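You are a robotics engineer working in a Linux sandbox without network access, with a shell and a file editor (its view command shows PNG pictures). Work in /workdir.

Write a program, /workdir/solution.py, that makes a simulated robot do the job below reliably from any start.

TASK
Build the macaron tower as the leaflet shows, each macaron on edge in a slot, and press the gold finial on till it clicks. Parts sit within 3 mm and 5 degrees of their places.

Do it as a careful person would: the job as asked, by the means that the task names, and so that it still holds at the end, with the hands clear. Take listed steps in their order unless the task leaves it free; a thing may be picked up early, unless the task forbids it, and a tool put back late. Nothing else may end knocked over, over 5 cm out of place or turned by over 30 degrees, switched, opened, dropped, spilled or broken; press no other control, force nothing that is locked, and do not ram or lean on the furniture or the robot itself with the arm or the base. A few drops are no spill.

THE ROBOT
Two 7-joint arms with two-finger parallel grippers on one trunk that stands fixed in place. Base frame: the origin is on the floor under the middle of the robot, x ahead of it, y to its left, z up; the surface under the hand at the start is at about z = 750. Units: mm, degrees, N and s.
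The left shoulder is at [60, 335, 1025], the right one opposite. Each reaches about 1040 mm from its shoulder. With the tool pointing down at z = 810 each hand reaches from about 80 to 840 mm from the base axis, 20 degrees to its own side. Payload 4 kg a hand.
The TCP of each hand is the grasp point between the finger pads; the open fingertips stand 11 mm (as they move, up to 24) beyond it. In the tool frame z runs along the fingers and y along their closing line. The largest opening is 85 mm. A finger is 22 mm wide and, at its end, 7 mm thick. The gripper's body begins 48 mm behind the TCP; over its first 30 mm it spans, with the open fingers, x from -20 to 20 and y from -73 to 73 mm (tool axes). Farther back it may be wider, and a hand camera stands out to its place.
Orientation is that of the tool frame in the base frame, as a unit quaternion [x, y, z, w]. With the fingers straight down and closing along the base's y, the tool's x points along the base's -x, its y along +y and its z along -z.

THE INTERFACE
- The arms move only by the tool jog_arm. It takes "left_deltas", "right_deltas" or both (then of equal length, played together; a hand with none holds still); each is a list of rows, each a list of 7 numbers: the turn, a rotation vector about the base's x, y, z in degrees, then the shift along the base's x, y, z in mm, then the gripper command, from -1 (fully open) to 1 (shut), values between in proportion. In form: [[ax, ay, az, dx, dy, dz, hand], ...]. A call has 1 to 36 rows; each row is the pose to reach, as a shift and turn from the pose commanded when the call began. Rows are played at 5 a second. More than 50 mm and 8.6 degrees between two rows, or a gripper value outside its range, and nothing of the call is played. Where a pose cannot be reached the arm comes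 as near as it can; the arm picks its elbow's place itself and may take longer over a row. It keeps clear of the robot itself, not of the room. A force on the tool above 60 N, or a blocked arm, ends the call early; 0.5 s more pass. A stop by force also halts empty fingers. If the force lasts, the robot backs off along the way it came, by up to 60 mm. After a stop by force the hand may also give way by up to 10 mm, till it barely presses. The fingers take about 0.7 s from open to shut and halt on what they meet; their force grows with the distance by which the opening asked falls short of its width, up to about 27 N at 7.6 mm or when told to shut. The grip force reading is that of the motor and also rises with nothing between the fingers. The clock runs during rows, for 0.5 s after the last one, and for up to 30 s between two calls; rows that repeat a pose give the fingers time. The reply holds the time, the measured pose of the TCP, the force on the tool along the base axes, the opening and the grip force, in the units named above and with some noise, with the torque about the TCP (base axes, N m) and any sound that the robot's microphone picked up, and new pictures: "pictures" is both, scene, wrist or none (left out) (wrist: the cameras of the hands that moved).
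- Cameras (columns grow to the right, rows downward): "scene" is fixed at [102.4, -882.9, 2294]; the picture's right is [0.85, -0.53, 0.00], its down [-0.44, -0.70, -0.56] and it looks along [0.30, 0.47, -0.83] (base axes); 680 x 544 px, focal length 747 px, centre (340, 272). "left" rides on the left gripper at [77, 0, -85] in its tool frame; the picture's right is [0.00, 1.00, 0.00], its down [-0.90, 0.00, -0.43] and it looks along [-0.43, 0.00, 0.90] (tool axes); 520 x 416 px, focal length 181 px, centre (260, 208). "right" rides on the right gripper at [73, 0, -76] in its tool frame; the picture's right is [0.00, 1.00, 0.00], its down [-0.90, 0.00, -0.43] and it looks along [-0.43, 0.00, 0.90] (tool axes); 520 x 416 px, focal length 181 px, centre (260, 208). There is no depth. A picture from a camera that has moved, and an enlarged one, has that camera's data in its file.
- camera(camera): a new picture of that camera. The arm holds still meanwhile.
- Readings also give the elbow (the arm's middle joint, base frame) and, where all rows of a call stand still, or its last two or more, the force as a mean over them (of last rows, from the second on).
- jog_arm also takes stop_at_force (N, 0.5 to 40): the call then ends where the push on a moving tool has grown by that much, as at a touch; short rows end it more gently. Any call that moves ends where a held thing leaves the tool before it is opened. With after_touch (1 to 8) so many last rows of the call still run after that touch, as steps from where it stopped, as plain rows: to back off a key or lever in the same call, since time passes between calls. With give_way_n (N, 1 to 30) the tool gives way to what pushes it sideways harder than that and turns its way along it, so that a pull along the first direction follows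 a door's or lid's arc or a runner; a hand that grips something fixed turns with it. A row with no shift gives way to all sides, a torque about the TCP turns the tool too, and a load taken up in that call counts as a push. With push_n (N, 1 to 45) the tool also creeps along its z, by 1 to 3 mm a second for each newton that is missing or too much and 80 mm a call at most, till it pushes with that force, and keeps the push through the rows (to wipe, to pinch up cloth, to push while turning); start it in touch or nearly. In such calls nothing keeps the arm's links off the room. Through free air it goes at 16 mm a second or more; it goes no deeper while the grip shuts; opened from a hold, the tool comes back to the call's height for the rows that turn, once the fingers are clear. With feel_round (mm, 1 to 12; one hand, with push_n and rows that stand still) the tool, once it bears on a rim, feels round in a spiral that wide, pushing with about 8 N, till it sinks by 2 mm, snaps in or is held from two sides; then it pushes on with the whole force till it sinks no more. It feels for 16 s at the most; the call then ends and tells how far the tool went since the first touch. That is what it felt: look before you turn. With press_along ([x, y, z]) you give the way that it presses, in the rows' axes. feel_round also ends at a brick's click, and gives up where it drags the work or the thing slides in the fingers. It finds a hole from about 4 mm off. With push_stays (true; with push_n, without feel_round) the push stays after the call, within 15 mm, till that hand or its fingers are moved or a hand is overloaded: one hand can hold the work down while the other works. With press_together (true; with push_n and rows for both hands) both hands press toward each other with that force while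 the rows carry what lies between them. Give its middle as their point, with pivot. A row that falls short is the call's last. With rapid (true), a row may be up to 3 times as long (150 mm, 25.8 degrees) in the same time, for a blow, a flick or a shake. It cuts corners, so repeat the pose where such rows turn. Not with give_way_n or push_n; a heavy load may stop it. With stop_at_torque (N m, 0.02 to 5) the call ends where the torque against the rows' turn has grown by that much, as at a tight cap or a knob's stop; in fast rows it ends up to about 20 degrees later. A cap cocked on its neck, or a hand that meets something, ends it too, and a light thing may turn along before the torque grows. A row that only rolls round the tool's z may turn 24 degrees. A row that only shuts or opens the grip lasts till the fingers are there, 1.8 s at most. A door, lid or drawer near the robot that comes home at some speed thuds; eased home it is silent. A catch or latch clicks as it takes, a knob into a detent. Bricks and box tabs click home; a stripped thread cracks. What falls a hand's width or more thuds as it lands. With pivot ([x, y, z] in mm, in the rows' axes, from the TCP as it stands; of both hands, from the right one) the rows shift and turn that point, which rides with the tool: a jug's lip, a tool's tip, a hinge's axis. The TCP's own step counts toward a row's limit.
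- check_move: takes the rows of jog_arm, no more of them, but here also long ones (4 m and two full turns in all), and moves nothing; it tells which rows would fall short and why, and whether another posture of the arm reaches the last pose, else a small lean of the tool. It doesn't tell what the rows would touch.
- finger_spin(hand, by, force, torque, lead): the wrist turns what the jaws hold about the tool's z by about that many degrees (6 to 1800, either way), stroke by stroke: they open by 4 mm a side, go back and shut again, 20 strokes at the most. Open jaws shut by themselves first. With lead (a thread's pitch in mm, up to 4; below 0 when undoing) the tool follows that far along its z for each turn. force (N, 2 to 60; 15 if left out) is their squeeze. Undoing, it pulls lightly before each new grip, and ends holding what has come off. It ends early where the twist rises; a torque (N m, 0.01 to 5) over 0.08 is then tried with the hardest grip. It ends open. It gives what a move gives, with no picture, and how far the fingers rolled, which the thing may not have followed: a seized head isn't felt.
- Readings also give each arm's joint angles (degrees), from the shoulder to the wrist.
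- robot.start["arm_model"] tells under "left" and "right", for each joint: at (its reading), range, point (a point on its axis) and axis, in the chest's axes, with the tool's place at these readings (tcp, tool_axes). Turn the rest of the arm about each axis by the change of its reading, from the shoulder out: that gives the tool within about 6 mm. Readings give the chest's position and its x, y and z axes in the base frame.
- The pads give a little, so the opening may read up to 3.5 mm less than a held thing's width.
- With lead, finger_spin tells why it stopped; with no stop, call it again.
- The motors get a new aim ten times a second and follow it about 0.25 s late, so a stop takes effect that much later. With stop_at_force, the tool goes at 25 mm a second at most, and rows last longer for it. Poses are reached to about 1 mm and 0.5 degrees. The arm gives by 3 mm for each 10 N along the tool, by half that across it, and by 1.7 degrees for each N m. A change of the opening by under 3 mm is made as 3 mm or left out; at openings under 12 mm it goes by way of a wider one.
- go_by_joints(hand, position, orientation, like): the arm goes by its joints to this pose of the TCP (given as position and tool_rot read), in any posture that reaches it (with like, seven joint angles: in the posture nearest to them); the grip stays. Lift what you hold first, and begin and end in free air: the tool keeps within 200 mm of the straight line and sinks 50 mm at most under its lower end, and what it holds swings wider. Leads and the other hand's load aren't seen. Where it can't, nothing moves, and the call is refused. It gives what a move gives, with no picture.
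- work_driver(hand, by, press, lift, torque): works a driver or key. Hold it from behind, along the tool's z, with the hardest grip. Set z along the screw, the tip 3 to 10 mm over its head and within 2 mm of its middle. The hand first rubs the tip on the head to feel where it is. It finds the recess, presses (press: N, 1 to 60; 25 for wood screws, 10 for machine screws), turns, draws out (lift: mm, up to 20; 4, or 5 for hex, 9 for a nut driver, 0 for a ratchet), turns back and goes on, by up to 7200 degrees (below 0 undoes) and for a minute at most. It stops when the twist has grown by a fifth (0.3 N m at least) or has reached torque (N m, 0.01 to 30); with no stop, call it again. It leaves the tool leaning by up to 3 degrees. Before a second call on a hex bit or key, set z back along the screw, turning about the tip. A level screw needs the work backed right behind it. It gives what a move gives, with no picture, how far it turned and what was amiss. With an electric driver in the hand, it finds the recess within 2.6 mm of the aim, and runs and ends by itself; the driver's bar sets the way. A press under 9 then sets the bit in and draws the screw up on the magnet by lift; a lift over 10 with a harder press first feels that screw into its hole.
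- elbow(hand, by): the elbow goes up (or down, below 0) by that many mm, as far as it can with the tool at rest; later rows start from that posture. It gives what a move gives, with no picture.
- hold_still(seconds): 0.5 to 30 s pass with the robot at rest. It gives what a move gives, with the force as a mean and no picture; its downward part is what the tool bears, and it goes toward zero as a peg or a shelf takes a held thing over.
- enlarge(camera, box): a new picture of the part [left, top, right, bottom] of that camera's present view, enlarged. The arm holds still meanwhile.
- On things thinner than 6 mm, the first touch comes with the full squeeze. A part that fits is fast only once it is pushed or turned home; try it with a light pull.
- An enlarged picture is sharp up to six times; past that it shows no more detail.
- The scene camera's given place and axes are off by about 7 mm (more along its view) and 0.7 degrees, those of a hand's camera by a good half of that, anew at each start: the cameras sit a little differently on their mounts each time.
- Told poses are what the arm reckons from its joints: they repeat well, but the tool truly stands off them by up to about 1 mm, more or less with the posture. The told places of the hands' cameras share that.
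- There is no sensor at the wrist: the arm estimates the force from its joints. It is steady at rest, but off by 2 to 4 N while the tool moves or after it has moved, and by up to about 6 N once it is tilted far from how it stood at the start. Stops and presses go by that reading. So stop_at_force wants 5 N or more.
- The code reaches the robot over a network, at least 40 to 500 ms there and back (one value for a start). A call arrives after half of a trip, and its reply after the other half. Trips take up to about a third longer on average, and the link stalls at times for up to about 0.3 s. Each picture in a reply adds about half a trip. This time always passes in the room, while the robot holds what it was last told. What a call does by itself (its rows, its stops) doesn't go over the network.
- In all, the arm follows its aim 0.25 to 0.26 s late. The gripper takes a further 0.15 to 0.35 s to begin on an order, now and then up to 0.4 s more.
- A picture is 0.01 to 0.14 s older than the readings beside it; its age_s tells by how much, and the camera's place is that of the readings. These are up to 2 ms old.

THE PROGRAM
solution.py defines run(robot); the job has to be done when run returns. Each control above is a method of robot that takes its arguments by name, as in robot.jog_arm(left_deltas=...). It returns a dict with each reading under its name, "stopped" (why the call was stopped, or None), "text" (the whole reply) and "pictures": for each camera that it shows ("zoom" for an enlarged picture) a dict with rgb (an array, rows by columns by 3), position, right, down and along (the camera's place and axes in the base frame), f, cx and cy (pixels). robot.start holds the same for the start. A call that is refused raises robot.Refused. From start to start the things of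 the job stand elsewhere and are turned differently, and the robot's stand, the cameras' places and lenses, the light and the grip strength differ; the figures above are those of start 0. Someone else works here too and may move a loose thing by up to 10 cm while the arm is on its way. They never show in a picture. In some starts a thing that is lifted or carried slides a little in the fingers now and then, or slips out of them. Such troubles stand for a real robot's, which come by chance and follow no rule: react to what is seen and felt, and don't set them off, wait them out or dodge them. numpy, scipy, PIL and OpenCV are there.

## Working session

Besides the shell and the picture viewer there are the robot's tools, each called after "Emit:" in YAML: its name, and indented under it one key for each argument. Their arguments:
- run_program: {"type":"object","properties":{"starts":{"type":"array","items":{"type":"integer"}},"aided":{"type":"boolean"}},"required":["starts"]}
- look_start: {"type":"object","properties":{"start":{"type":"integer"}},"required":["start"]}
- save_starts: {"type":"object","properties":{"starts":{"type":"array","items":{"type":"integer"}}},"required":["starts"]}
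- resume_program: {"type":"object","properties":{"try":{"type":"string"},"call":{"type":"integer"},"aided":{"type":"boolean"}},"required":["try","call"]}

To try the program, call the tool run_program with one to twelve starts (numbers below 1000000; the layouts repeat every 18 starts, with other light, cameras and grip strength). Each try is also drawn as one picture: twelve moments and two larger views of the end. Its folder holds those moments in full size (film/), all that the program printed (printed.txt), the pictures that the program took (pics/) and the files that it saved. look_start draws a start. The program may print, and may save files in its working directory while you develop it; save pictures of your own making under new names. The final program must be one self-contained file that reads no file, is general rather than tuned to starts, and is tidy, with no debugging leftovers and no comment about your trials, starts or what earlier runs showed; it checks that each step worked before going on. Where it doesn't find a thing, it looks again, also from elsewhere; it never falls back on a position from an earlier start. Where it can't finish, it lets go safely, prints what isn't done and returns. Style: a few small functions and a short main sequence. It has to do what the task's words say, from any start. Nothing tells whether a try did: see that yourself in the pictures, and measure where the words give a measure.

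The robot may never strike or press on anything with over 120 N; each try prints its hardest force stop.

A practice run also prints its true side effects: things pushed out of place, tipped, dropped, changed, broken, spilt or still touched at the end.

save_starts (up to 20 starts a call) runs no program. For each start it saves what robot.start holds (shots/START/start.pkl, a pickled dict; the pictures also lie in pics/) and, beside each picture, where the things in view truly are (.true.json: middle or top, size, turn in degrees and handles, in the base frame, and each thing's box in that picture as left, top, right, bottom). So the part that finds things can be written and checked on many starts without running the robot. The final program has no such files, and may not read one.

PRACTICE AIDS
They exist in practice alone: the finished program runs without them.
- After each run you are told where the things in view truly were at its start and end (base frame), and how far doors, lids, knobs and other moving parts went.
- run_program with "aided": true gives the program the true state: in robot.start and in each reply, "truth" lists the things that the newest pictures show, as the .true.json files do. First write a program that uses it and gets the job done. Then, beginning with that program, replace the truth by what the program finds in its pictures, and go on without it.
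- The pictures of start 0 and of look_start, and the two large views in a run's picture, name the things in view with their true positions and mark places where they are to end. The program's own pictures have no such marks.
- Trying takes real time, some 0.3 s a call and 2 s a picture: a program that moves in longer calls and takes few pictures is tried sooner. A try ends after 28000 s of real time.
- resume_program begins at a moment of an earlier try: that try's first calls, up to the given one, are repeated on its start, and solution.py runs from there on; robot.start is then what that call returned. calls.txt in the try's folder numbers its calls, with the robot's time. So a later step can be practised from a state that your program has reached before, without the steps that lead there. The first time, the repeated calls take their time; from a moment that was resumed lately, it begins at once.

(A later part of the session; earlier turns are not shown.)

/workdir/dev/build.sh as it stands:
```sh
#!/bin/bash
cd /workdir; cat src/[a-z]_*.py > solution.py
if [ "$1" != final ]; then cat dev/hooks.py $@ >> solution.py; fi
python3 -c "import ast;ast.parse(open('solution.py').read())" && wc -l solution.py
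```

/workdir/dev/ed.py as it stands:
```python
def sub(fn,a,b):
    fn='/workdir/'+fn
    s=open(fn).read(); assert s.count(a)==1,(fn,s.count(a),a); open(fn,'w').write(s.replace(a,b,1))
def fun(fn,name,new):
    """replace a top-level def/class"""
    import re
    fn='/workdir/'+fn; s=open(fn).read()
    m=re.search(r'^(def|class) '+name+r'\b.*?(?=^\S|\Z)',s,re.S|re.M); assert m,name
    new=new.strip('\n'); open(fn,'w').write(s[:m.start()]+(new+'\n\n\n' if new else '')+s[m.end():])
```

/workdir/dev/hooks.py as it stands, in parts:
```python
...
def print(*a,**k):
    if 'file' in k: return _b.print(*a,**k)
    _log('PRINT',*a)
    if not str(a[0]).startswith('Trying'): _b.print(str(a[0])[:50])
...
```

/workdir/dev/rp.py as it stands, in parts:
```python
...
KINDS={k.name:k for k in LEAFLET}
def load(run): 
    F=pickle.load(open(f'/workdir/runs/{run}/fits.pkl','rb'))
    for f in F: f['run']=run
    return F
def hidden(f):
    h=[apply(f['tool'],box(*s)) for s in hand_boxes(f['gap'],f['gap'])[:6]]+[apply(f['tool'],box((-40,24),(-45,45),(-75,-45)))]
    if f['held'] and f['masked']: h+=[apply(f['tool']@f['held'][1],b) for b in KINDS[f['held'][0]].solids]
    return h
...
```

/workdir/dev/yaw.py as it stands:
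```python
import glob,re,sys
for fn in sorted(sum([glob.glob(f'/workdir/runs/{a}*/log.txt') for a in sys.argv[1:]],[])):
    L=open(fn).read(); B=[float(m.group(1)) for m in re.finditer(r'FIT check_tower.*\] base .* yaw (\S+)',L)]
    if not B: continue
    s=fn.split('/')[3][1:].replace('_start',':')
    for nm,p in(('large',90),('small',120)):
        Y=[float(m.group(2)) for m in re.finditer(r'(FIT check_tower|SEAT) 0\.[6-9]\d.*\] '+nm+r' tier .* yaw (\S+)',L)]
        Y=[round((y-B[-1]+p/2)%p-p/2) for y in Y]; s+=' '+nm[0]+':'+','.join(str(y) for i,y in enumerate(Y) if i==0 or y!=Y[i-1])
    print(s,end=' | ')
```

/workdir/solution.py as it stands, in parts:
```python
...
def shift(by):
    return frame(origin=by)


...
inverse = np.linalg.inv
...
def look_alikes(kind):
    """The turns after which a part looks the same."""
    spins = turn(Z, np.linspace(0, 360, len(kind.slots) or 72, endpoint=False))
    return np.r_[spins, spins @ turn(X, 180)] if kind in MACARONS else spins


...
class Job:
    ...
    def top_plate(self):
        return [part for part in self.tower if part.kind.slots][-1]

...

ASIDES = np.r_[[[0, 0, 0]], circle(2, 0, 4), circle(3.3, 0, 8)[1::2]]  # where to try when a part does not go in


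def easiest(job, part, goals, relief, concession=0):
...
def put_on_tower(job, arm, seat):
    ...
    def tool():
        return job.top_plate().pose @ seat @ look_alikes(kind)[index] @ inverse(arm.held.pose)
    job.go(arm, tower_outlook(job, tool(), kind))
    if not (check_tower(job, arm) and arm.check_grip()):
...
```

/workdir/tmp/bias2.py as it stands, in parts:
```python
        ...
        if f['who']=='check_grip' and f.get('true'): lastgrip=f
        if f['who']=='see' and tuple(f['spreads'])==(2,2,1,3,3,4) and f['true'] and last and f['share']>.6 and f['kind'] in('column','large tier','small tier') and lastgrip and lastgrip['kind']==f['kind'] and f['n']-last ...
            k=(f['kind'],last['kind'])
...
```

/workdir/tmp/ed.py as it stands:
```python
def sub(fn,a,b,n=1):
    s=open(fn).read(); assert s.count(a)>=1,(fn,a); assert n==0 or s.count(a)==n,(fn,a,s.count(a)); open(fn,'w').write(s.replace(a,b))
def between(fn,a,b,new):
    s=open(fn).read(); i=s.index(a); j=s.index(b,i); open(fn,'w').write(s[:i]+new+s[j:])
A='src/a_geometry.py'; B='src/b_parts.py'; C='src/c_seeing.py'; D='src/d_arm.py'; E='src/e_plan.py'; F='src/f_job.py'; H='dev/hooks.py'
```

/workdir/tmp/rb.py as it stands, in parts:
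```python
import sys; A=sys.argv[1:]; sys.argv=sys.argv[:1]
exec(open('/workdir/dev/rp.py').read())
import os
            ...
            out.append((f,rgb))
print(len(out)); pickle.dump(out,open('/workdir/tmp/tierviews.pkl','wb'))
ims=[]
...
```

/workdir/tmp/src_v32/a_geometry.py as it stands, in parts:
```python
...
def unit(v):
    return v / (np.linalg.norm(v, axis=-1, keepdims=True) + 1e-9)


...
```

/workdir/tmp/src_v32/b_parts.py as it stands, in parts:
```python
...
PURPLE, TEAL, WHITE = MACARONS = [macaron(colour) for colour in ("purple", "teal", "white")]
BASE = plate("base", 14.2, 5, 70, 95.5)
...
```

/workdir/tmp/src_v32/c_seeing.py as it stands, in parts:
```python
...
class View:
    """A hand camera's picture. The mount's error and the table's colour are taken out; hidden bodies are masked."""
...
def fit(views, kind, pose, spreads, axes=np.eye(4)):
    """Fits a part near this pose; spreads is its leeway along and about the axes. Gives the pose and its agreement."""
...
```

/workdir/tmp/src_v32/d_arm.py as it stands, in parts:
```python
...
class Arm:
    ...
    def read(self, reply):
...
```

View /workdir/tmp/a.png

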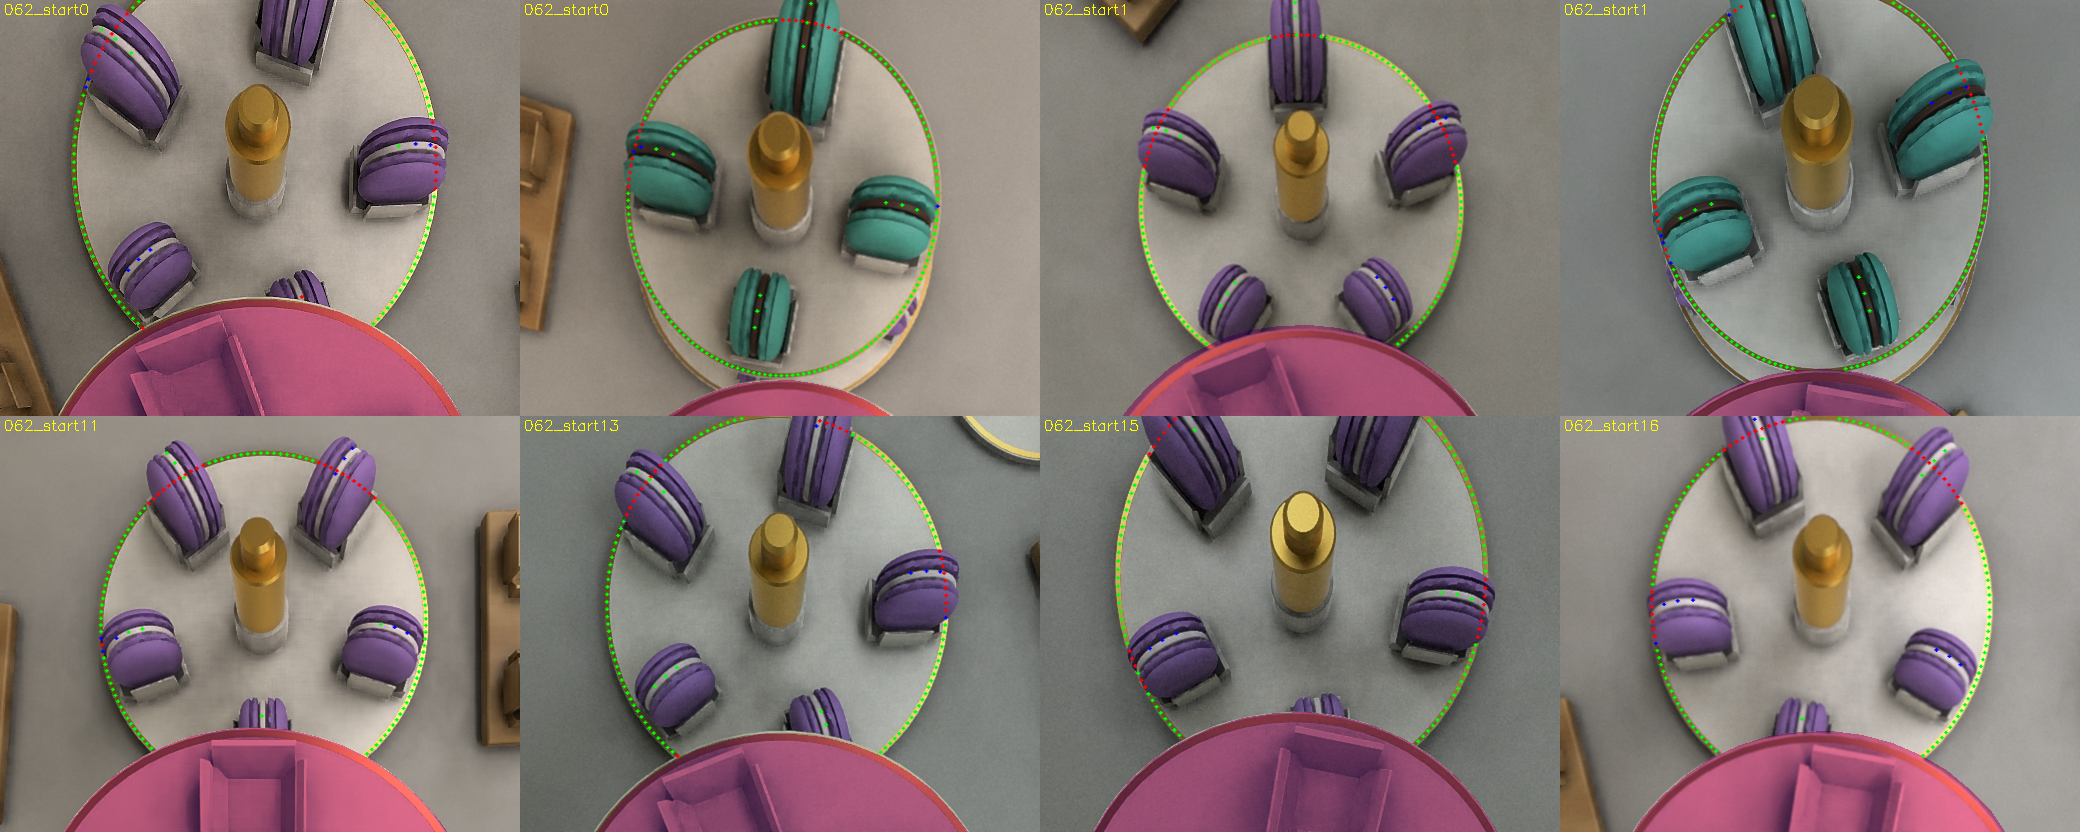

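```bash
cd /workdir && cat > tmp/rb2.py <<'E'
import sys; sys.argv=sys.argv[:1]
exec(open('/workdir/dev/rp.py').read())
np.set_printoptions(precision=2,suppress=True,linewidth=200)
D=pickle.load(open('/workdir/tmp/tierviews.pkl','rb'))
for name,z0,rings in(('base',764.2,(95.5,)),('large tier',828.2,(79.5,79.3))):
  for ring in rings:
    for zs in('asis',.01,5):
        E=[]
        for f,rgb in D:
            if f['kind']!=name: continue
            v=View(dict(f['picture'],rgb=rgb),f['eye'],f['grey'],hidden(f)); k=KINDS[name]
            k=replace(k,slots=[PURPLE if k is BASE else TEAL]*len(k.slots),ring=ring)
            g=f['guess'].copy()
            if zs!='asis': g[2,3]=z0
            T,s=fit([v],k,g,(3,3,.3 if zs=='asis' else zs,.1,.1,2))
            ax=unit(f['tool'][:2,0]);A=np.array([ax,[-ax[1],ax[0]]])
            E.append(np.r_[A@(T[:2,3]-f['true']['centre'][:2]),T[2,3]-z0,g[2,3]-z0,s])
        E=np.array(E);print(name,ring,zs,len(E),E.mean(0),E.std(0))
E
python3 tmp/rb2.py
```

```text
base 95.5 asis 34 [ 0.15  0.2  -0.2  -0.23  0.78] [0.79 0.94 0.15 0.17 0.03]
base 95.5 0.01 34 [ 0.03  0.2  -0.    0.    0.78] [0.84 0.94 0.   0.   0.03]
base 95.5 5 34 [ 0.13  0.21 -0.17  0.    0.77] [0.77 0.94 0.24 0.   0.03]
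large tier 79.5 asis 28 [ 0.68 -0.19 -0.8  -0.73  0.84] [0.81 0.6  0.17 0.16 0.02]
large tier 79.5 0.01 28 [ 0.44 -0.19 -0.    0.    0.83] [0.83 0.6  0.   0.   0.04]
large tier 79.5 5 28 [ 0.71 -0.19 -0.89  0.    0.84] [0.8  0.59 0.3  0.   0.02]
large tier 79.3 asis 28 [ 0.51 -0.19 -0.52 -0.73  0.84] [0.81 0.6  0.17 0.16 0.02]
large tier 79.3 0.01 28 [ 0.32 -0.19 -0.    0.    0.84] [0.82 0.6  0.   0.   0.03]
large tier 79.3 5 28 [ 0.4  -0.19 -0.23  0.    0.84] [0.81 0.6  0.3  0.   0.02]
```

```bash
cd /workdir && cat > tmp/bias4.py <<'E'
import numpy as np,pickle,glob,sys,re
from scipy.spatial.transform import Rotation
np.set_printoptions(precision=2,suppress=True,linewidth=200)
G={'base':(5,70),'large tier':(4,54),'small tier':(3,40)}
rows={}
for d in sorted(sum([glob.glob(f'runs/{r}_*') for r in sys.argv[1:]],[])):
    try: F=pickle.load(open(d+'/fits.pkl','rb'))
    except Exception as e: continue
    F=[f for f in F if f['who']!='wide']
    for i,(f,c) in enumerate(zip(F,F[1:])):
        if f['who']=='see' and tuple(f['spreads'])==(2,2,1,3,3,4) and 'macaron' in f['kind'] and c['who']=='check_tower' and f['share']>.6 and F[i-1]['who']=='check_grip' and f['true'] and c['true']:
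            g=F[i-1]; n,r=G[c['kind']]; P=c['pose']
            p=(np.linalg.inv(P)@f['pose'][:,3])[:2]; k=round(np.arctan2(p[1],p[0])/(2*np.pi/n)); a=k*2*np.pi/n
            A=np.array([[np.cos(a),np.sin(a)],[-np.sin(a),np.cos(a)]]); W=A@P[:2,:2].T
            seen=A@p-[r,0]; true=W@(np.array(f['true']['centre'][:2])-c['true']['centre'][:2])-[r,0]
            above=W@(np.array(g['true']['centre'][:2])-c['true']['centre'][:2])-[r,0] if g['true'] else [np.nan]*2
            rows.setdefault(c['kind'],[]).append(np.r_[seen,true,above,W@g['tool'][:2,2],W@g['tool'][:2,0]])
for k,v in rows.items():
    v=np.array(v); v=v[np.isfinite(v).all(1)&(abs(v[:,:6]).max(1)<5)]; print(k,len(v),'\n mean',v.mean(0),'\n std ',v.std(0))
    print(' hist seen rad',np.histogram(v[:,0],np.arange(-2.5,2.6,.5))[0],' true rad',np.histogram(v[:,2],np.arange(-2.5,2.6,.5))[0],' true tan',np.histogram(v[:,3],np.arange(-2.5,2.6,.5))[0])
    print(' corr true rad with seen, above, tool z, tool x',[round(float(np.corrcoef(v[:,2],v[:,j])[0,1]),2) for j in (0,4,6,8)],'tan',[round(float(np.corrcoef(v[:,3],v[:,j])[0,1]),2) for j in (1,5,7,9)])
E
python3 tmp/bias4.py 051 054 055 062 068 074 079; python3 dev/yaw.py 062 068 079 | tr '|' '\n'
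```

```text
base 250 
 mean [-0.48  0.02 -0.34  0.03  0.01 -0.06  0.07  0.   -0.21 -0.  ] 
 std  [0.87 0.46 1.06 0.61 0.68 0.67 0.16 0.01 0.96 0.01]
 hist seen rad [ 0  8 94 39 38 25 19 27  0  0]  true rad [ 7 32 40 45 30 28 27 28 12  1]  true tan [ 0  1  9 37 75 73 40 12  3  0]
 corr true rad with seen, above, tool z, tool x [0.91, 0.05, -0.02, -0.06] tan [0.73, 0.34, 0.42, -0.43]
large tier 193 
 mean [-0.32  0.01 -0.35  0.   -0.05 -0.02  0.   -0.   -0.32  0.  ] 
 std  [1.01 0.42 1.17 0.58 0.7  0.76 0.21 0.01 0.92 0.01]
 hist seen rad [ 0  2 71 40 17 13  9 34  7  0]  true rad [ 4 28 37 41 12 17 11 27  9  7]  true tan [ 0  1  5 34 61 50 37  5  0  0]
 corr true rad with seen, above, tool z, tool x [0.93, 0.16, -0.02, 0.2] tan [0.68, 0.38, 0.38, -0.32]
small tier 98 
 mean [-0.26  0.02 -0.37  0.06 -0.03  0.06  0.1   0.    0.25 -0.  ] 
 std  [1.07 0.43 1.18 0.52 0.92 0.73 0.22 0.01 0.94 0.02]
 hist seen rad [ 0 12 15 26 10  5  9 15  6  0]  true rad [ 1 15 24 20  4  3 11 12  7  1]  true tan [ 0  1  1 12 30 34 17  3  0  0]
 corr true rad with seen, above, tool z, tool x [0.87, -0.07, -0.26, -0.09] tan [0.44, 0.31, 0.29, -0.3]
62:0 l:0,-1 s:1,2,3,0 
 62:1 l:0 s:1,2 
 62:10 l: s: 
 62:11 l:0,1,0,-1 s: 
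 62:13 l:0,1,0,1,2,1 s: 
 62:15 l:0 s: 
 62:16 l:0 s:0,-1,-2 
 62:17 l:1 s: 
 62:3 l:0 s: 
 62:4 l:0,-1,0 s:0,1 
 62:6 l:0,-1,0,-1,-2 s:1,0,1,0,2,4,3,-1,0,-1 
 62:8 l:1,0,1 s:0,1 
 68:0 l:0 s:0,2 
 68:10 l:1,0,1,2,1,2,1,2 s:1 
 68:11 l:0 s:1,2,1 
 68:12 l:0,1,2,1 s:0 
 68:14 l:0,-1 s:0,1 
 68:16 l:0 s:0,-1,-2,-1 
 68:17 l:0 s:1,2,3 
 68:2 l:0 s:0,1,0,1 
 68:5 l:1,2,1,2,1,2,1,2,1,2,1,2 s: 
 68:7 l:0,1,0,1 s:0 
 68:8 l:1,0 s:0 
 68:9 l: s: 
 79:936 l:0 s:1,2,1 
 79:938 l:0 s:0,1,2,1,0 
 79:939 l:0,1 s:1,2 
 79:940 l:0,1,2 s:0,-1 
 79:943 l:1 s:1,2,1,2 
 79:944 l:0,-1 s:0,-1,0 
 79:946 l:1,0,1,0,1,5,0 s:1,2 
 79:947 l:0,1 s:1 
 79:949 l:0,1 s:2,1,2 
 79:950 l:0,-2,-1,-2 s:0,-1,0,-1,0 
 79:953 l:1,2,1,2,1,2 s:0,-1 
 79:954 l:0,1 s:1 
 
```

```bash
cd /workdir && cat > tmp/mc.py <<'E'
import numpy as np
g=np.random.default_rng(0);N=40000
def sim(bl,bs,sk,cap):
    head=g.normal(0,.7,(2,N)); u=np.stack([np.cos(head),np.sin(head)],-1); v=u@[[0,1],[-1,0]]
    L=u[0]*g.normal(bl,.35,(N,1))+v[0]*g.normal(0,.48,(N,1)); S=L+u[1]*g.normal(bs,.3,(N,1))+v[1]*g.normal(0,.42,(N,1))
    worst=np.zeros(N)
    for c,n,r,s in((L,4,54,sk*.8),(S,3,40,sk)):
        a=g.normal(0,s,N); a=np.where(abs(a+g.normal(0,.5,N))>cap,g.normal(0,1,N),a); a0=np.pi+g.uniform(-.5,.5,N)
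        for k in range(n):
            t=a0+k*2*np.pi/n; e=np.c_[np.cos(t),np.sin(t)]; f=e@[[0,1],[-1,0]]
            rad=np.where(g.random(N)<.3,g.uniform(-1.4,1.2,N),np.where(g.random(N)<.6,-1.4,1.25))+g.normal(0,.15,N)
            worst=np.maximum(worst,np.linalg.norm(c+e*rad[:,None]+f*(np.radians(a)*r+g.normal(0,.38,N))[:,None],axis=1))
    return round(float(np.mean(worst>3)),3),round(float(np.median(worst)),2)
print('now',sim(.32,.76,1.1,3.3),'no bias',sim(-.15,.25,1.1,3.3),'cap2.5',sim(-.15,.25,1.1,2.5),'cap 2',sim(-.15,.25,1.1,2),'cap only',sim(.32,.76,1.1,2))
E
python3 tmp/mc.py
```

```text
now (0.205, 2.53) no bias (0.074, 2.25) cap2.5 (0.062, 2.23) cap 2 (0.054, 2.2) cap only (0.168, 2.48)
```

```bash
cd /workdir && cat > tmp/skew.py <<'E'
import numpy as np,pickle,glob,sys,re
np.set_printoptions(precision=2,suppress=True,linewidth=200)
w=lambda a,m:(a+m/2)%m-m/2
first={};last={};errs={}
for d in sorted(sum([glob.glob(f'runs/{r}_*') for r in sys.argv[1:]],[])):
    try: F=pickle.load(open(d+'/fits.pkl','rb'))
    except Exception as e: continue
    C=[f for f in F if f['who']=='check_tower' and f['true'] and f['share']>.5]
    B=[f for f in C if f['kind']=='base']
    if not B: continue
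    yaw=lambda f:np.degrees(np.arctan2(f['pose'][1,0],f['pose'][0,0]))
    tb=yaw(B[-1])-w(yaw(B[-1])-B[-1]['true']['yaw']+90,72)
    errs.setdefault('base last',[]).append(yaw(B[-1])-tb); errs.setdefault('base first',[]).append(w(yaw(B[0])-B[0]['true']['yaw']+90,72))
    s=d[5:]+f' base err {yaw(B[-1])-tb:.1f}'
    for k,m in(('large tier',90),('small tier',120)):
        T=[f for f in C if f['kind']==k]
        if not T: continue
        t=[round(w(f['true']['yaw']-90-tb,m)) for f in T]; e=[w(yaw(f)-f['true']['yaw']+90,m) for f in T]
        first.setdefault(k,[]).append(t[0]); last.setdefault(k,[]).append(t[-1])
        errs.setdefault(k+' first',[]).append(e[0]); errs.setdefault(k+' last',[]).append(e[-1])
        s+=f'  {k[0]}: '+' '.join(map(str,t))
    print(s)
for k in first: print(k,'first',np.mean(first[k]).round(2),np.std(first[k]).round(2),'last',np.mean(last[k]).round(2),np.std(last[k]).round(2))
for k,v in errs.items(): print('est err',k,np.mean(v).round(2),np.std(v).round(2))
E
python3 tmp/skew.py 051 054 055 062 068 074 079
```

```text
051_start1 base err -0.0  l: 0 0 0 0 0 0 0 0 0 0  s: 1 1 1 -1 -1 0 0
051_start362 base err 0.2  l: 0 0 0 0 0 0 0 0 0 0  s: 1 1 1 2 2 2 2
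051_start6 base err 0.1  l: 0 0 0 0 0 0 0 0 0 0 1  s: 1 1 1 1 1 1 1 1
051_start7 base err 0.3  l: 0 0 0 0 0 0 0 1 1 1  s: 0 0 0 0 0 -1 -1
054_start12 base err 0.1  l: 0 0 0 0 0 0 0 0 0 0  s: 1 2 2 2 2 2 2
054_start4 base err -0.2  l: 0 0 0 -1 -1 -1 -1 -1 -1 -1  s: 0 0 0 0 0 0 0
054_start9 base err -0.3  l: 0 0 0 0 0 0 0 0 0 -1  s: 1 1 1 1 1 1 1 1 1
055_start12 base err 0.7  l: 1 1 1 1 1 1 1 1 1 1 1  s: 1 1 1 1 1 2 2 2 2
055_start4 base err -0.0  l: 0 0 0 1 1 0 0 0 0 0  s: 0 0 0 1 1 1 1 1 0 0 0 0 0 0
055_start9 base err -0.9  l: -1 -1 -1 -1 -1 0 0 -1 -1 -1  s: -1 -1 -1 -1 -1 3 2 -1 -1 -1 -1 -1 -1 -1
062_start0 base err -0.5  l: -1 -1 -1 -1 -1 -1 -1 -1 -1 -1  s: 1 1 1 2 2 -2 -2 -2 -2 -2 -2 -2
062_start1 base err 1.0  l: 1 1 1 1 1 1 1 1 1 1  s: 2 2 2 2 2 2 2 2 2 2 2
062_start10 base err 0.4
062_start11 base err -0.2  l: 0 0 0 0 0 0 0 0 0 0 0 0 0 0
062_start13 base err 0.7  l: 1 1 1 1 1 1 1 1 1 2 2 2 2 2
062_start15 base err -0.8  l: -1 -1 -1 -1 -1 -1 -1 -1 -1 -1 -1 -1 -1 -1
062_start16 base err -0.1  l: 0 0 0 0 0 0 0 0 0 0  s: -1 -1 -1 -1 -1 -1 -1 -1 -1 -1 -1 -1
062_start17 base err 0.2  l: 1 1 1 1 1 1 1 1 1 1 1 1 1 1
062_start3 base err 0.7  l: 1 1 1 1 1 1 1 1 1 1 1 1 1 1
062_start4 base err -0.6  l: -1 -1 -1 -1 -1 -1 -1 -1 -1 -1 -1 -1 -1 -1  s: 0 -1 -1 -1 -1 -1 -1
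062_start6 base err 0.5  l: 1 0 0 0 0 0 0 -1 -1 -1 -1 -1  s: 1 1 1 1 1 1 1 4 4 3 -1 -1 -1 -1
062_start8 base err -0.4  l: 0 0 0 0 0 0 0 0 0 0 0 0 0  s: 0 0 0 0 0 0 0 0 0 0 0 0
068_start0 base err -0.2  l: 0 0 0 0 0 0 0 0 -1 -1 -1 -1  s: 0 0 0 2 2 2 2 2
068_start10 base err 0.4  l: 1 1 1 1 1 1 1 2 2 2 2 2 2 2  s: 2 1 1 1 1 1 2 2 2
068_start11 base err -0.1  l: 0 0 0 0 0 0 0 0 0 0  s: 1 1 1 1 1 1 1 1 1 1
068_start12 base err 0.5  l: 1 1 1 1 1 1 1 1 1 1  s: 1 1 1 1 1 1 1 1 1
068_start14 base err 0.1  l: 0 0 0 0 0 0 0 0 0 0 0 0 0 0 0  s: 0 0 0 0 0 0 0 0 0 0
068_start16 base err -0.4  l: 0 0 0 0 0 0 0 0 0 0  s: 0 -1 -1 -1 -1 -1 -1
068_start17 base err 0.1  l: 0 0 0 0 0 0 0 0 0 0  s: 2 2 2 2 2 1 2 2 2 2 2 2
068_start2 base err 0.2  l: 1 1 1 0 0 0 0 0 0 0  s: 1 1 1 1 1 0 0 0
068_start5 base err -0.0  l: 1 1 1 1 1 1 1 1 1 1 1 1 1 1 1 1 1 1 1 1 1 1 1 1 1 1 2 2 2 2 2 2 1 1 1 2 1 2 1 1 1 2 2 2
068_start7 base err -0.0  l: 0 0 0 0 0 0 0 1 1 1 0  s: 1 1 1 0 0 0 0 0 0
068_start8 base err -0.7  l: 0 0 0 0 0 0 0 0 0 0 0  s: -1 -1 -1 -1 -1 -1 -1 -1 -1 -1 -1
068_start9 base err -0.9
074_start900 base err -0.5  l: -1 -1 -1 -1 -1 -1 -1 -1 -1 -1  s: 1 1 1 1 1 1
074_start915 base err -1.3  l: -1 -1 -1 -1 -1 -1 -1 -1 -1 -1  s: 0 0 0 -1 -1 -1 -1 -1
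074_start916 base err -1.3  l: -1 -1 -1 -1 -1 -1 -1 -1 -1 -1  s: -1 -1 -1 -1 -1 -1 -1 -1
074_start918 base err -0.1  l: 0 0 0 0 0 0 0 0 0 0  s: 0 1 1 1 1 1
079_start936 base err -0.3  l: 0 0 0 0 0 0 0 0 0 0  s: 1 1 1 1 1 1 1 1
079_start938 base err -0.2  l: 0 0 0 0 0 0 0 0 0 1  s: 0 0 0 1 1 1 1
079_start939 base err 0.3  l: 1 1 1 0 0 0 0 1 1 1  s: 2 2 2 1 1 1 1
079_start940 base err -0.4  l: 0 0 0 1 1 1 1 1 1 1  s: 0 -1 -1 -1 -1 -1 -1 -1
079_start943 base err 0.5  l: 1 1 1 1 1 1 1 1 1 1 1  s: 1 1 1 1 1 1 1 1
079_start944 base err -0.2  l: 0 0 0 0 0 0 0 0 0 0 0  s: -1 -1 -1 -1 -1 -1 -1
079_start946 base err 0.3  l: 1 1 1 1 1 1 1 5 5 -1 -1 -1 -1  s: 1 2 2 2 2 2 2
079_start947 base err -0.2  l: 0 0 0 0 0 0 0 0 0 0  s: 1 1 1 1 1 1 1
079_start949 base err 0.2  l: 0 0 0 0 0 0 0 0 0 0  s: 2 3 3 2 2 2 2
079_start950 base err -0.4  l: 0 0 0 0 0 -1 -1 -2 -2 -2  s: 0 -1 -1 -1 -1 -1 -1
079_start953 base err 0.6  l: 2 2 2 2 2 2 2 2 2 2  s: 1 1 1 1 1 0 0
079_start954 base err 0.3  l: 1 1 1 1 1 1 1 1 1 1  s: 1 1 1 1 1 1 1
large tier first 0.19 0.7 last 0.12 0.95
small tier first 0.57 0.85 last 0.38 1.17
est err base last -0.05 0.5
est err base first -0.06 0.37
est err large tier first 0.01 0.26
est err large tier last 0.1 0.56
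est err small tier first -0.07 0.33
est err small tier last 0.14 0.74
```

```bash
cd /workdir && python3 - <<'E'
exec(open('tmp/ed.py').read())
sub(F,'''  # where to try when a part does not go in
''','''  # where to try when a part does not go in
CREEP = .55  # a tier comes to rest this far off the aim, toward the camera
''')
sub(F,'''        return job.top_plate().pose @ seat @ look_alikes(kind)[index] @ inverse(arm.held.pose)
''','''        aim = job.top_plate().pose @ seat @ look_alikes(kind)[index] @ inverse(arm.held.pose)
        return aim @ shift(-CREEP * X) if kind.slots else aim
''')
E
dev/build.sh final; diff solution.py tmp/final_v32.py; grep -c -E 'truth|pickle|_log' solution.py; cp solution.py tmp/final_v33.py; cp -r src tmp/src_v33; ls runs | sed 's/.*_start//' | sort -n | uniq | awk '$1>=200 && $1<1000' | tr '\n' ' '; ls shots | sort -n | tr '\n' ' '
```

```text
1299 solution.py
1037d1036
< CREEP = .55  # a tier comes to rest this far off the aim, toward the camera
1198,1199c1197
<         aim = job.top_plate().pose @ seat @ look_alikes(kind)[index] @ inverse(arm.held.pose)
<         return aim @ shift(-CREEP * X) if kind.slots else aim
---
>         return job.top_plate().pose @ seat @ look_alikes(kind)[index] @ inverse(arm.held.pose)
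0
360 361 362 363 364 365 366 367 368 369 370 371 540 541 542 543 544 545 546 547 548 549 550 551 552 553 554 555 556 557 720 721 722 723 724 725 726 727 728 729 730 731 732 733 734 735 736 737 738 739 740 741 742 743 900 901 902 903 904 905 906 907 908 909 910 911 912 913 914 915 916 917 918 919 920 921 922 923 936 938 939 940 943 944 946 947 949 950 953 954 972 973 974 975 976 977 978 979 980 981 982 983 984 985 986 987 988 989 990 991 992 993 994 995 0 1 2 3 4 5 6 7 8 9 10 11 12 13 14 15 16 17 6023 
```

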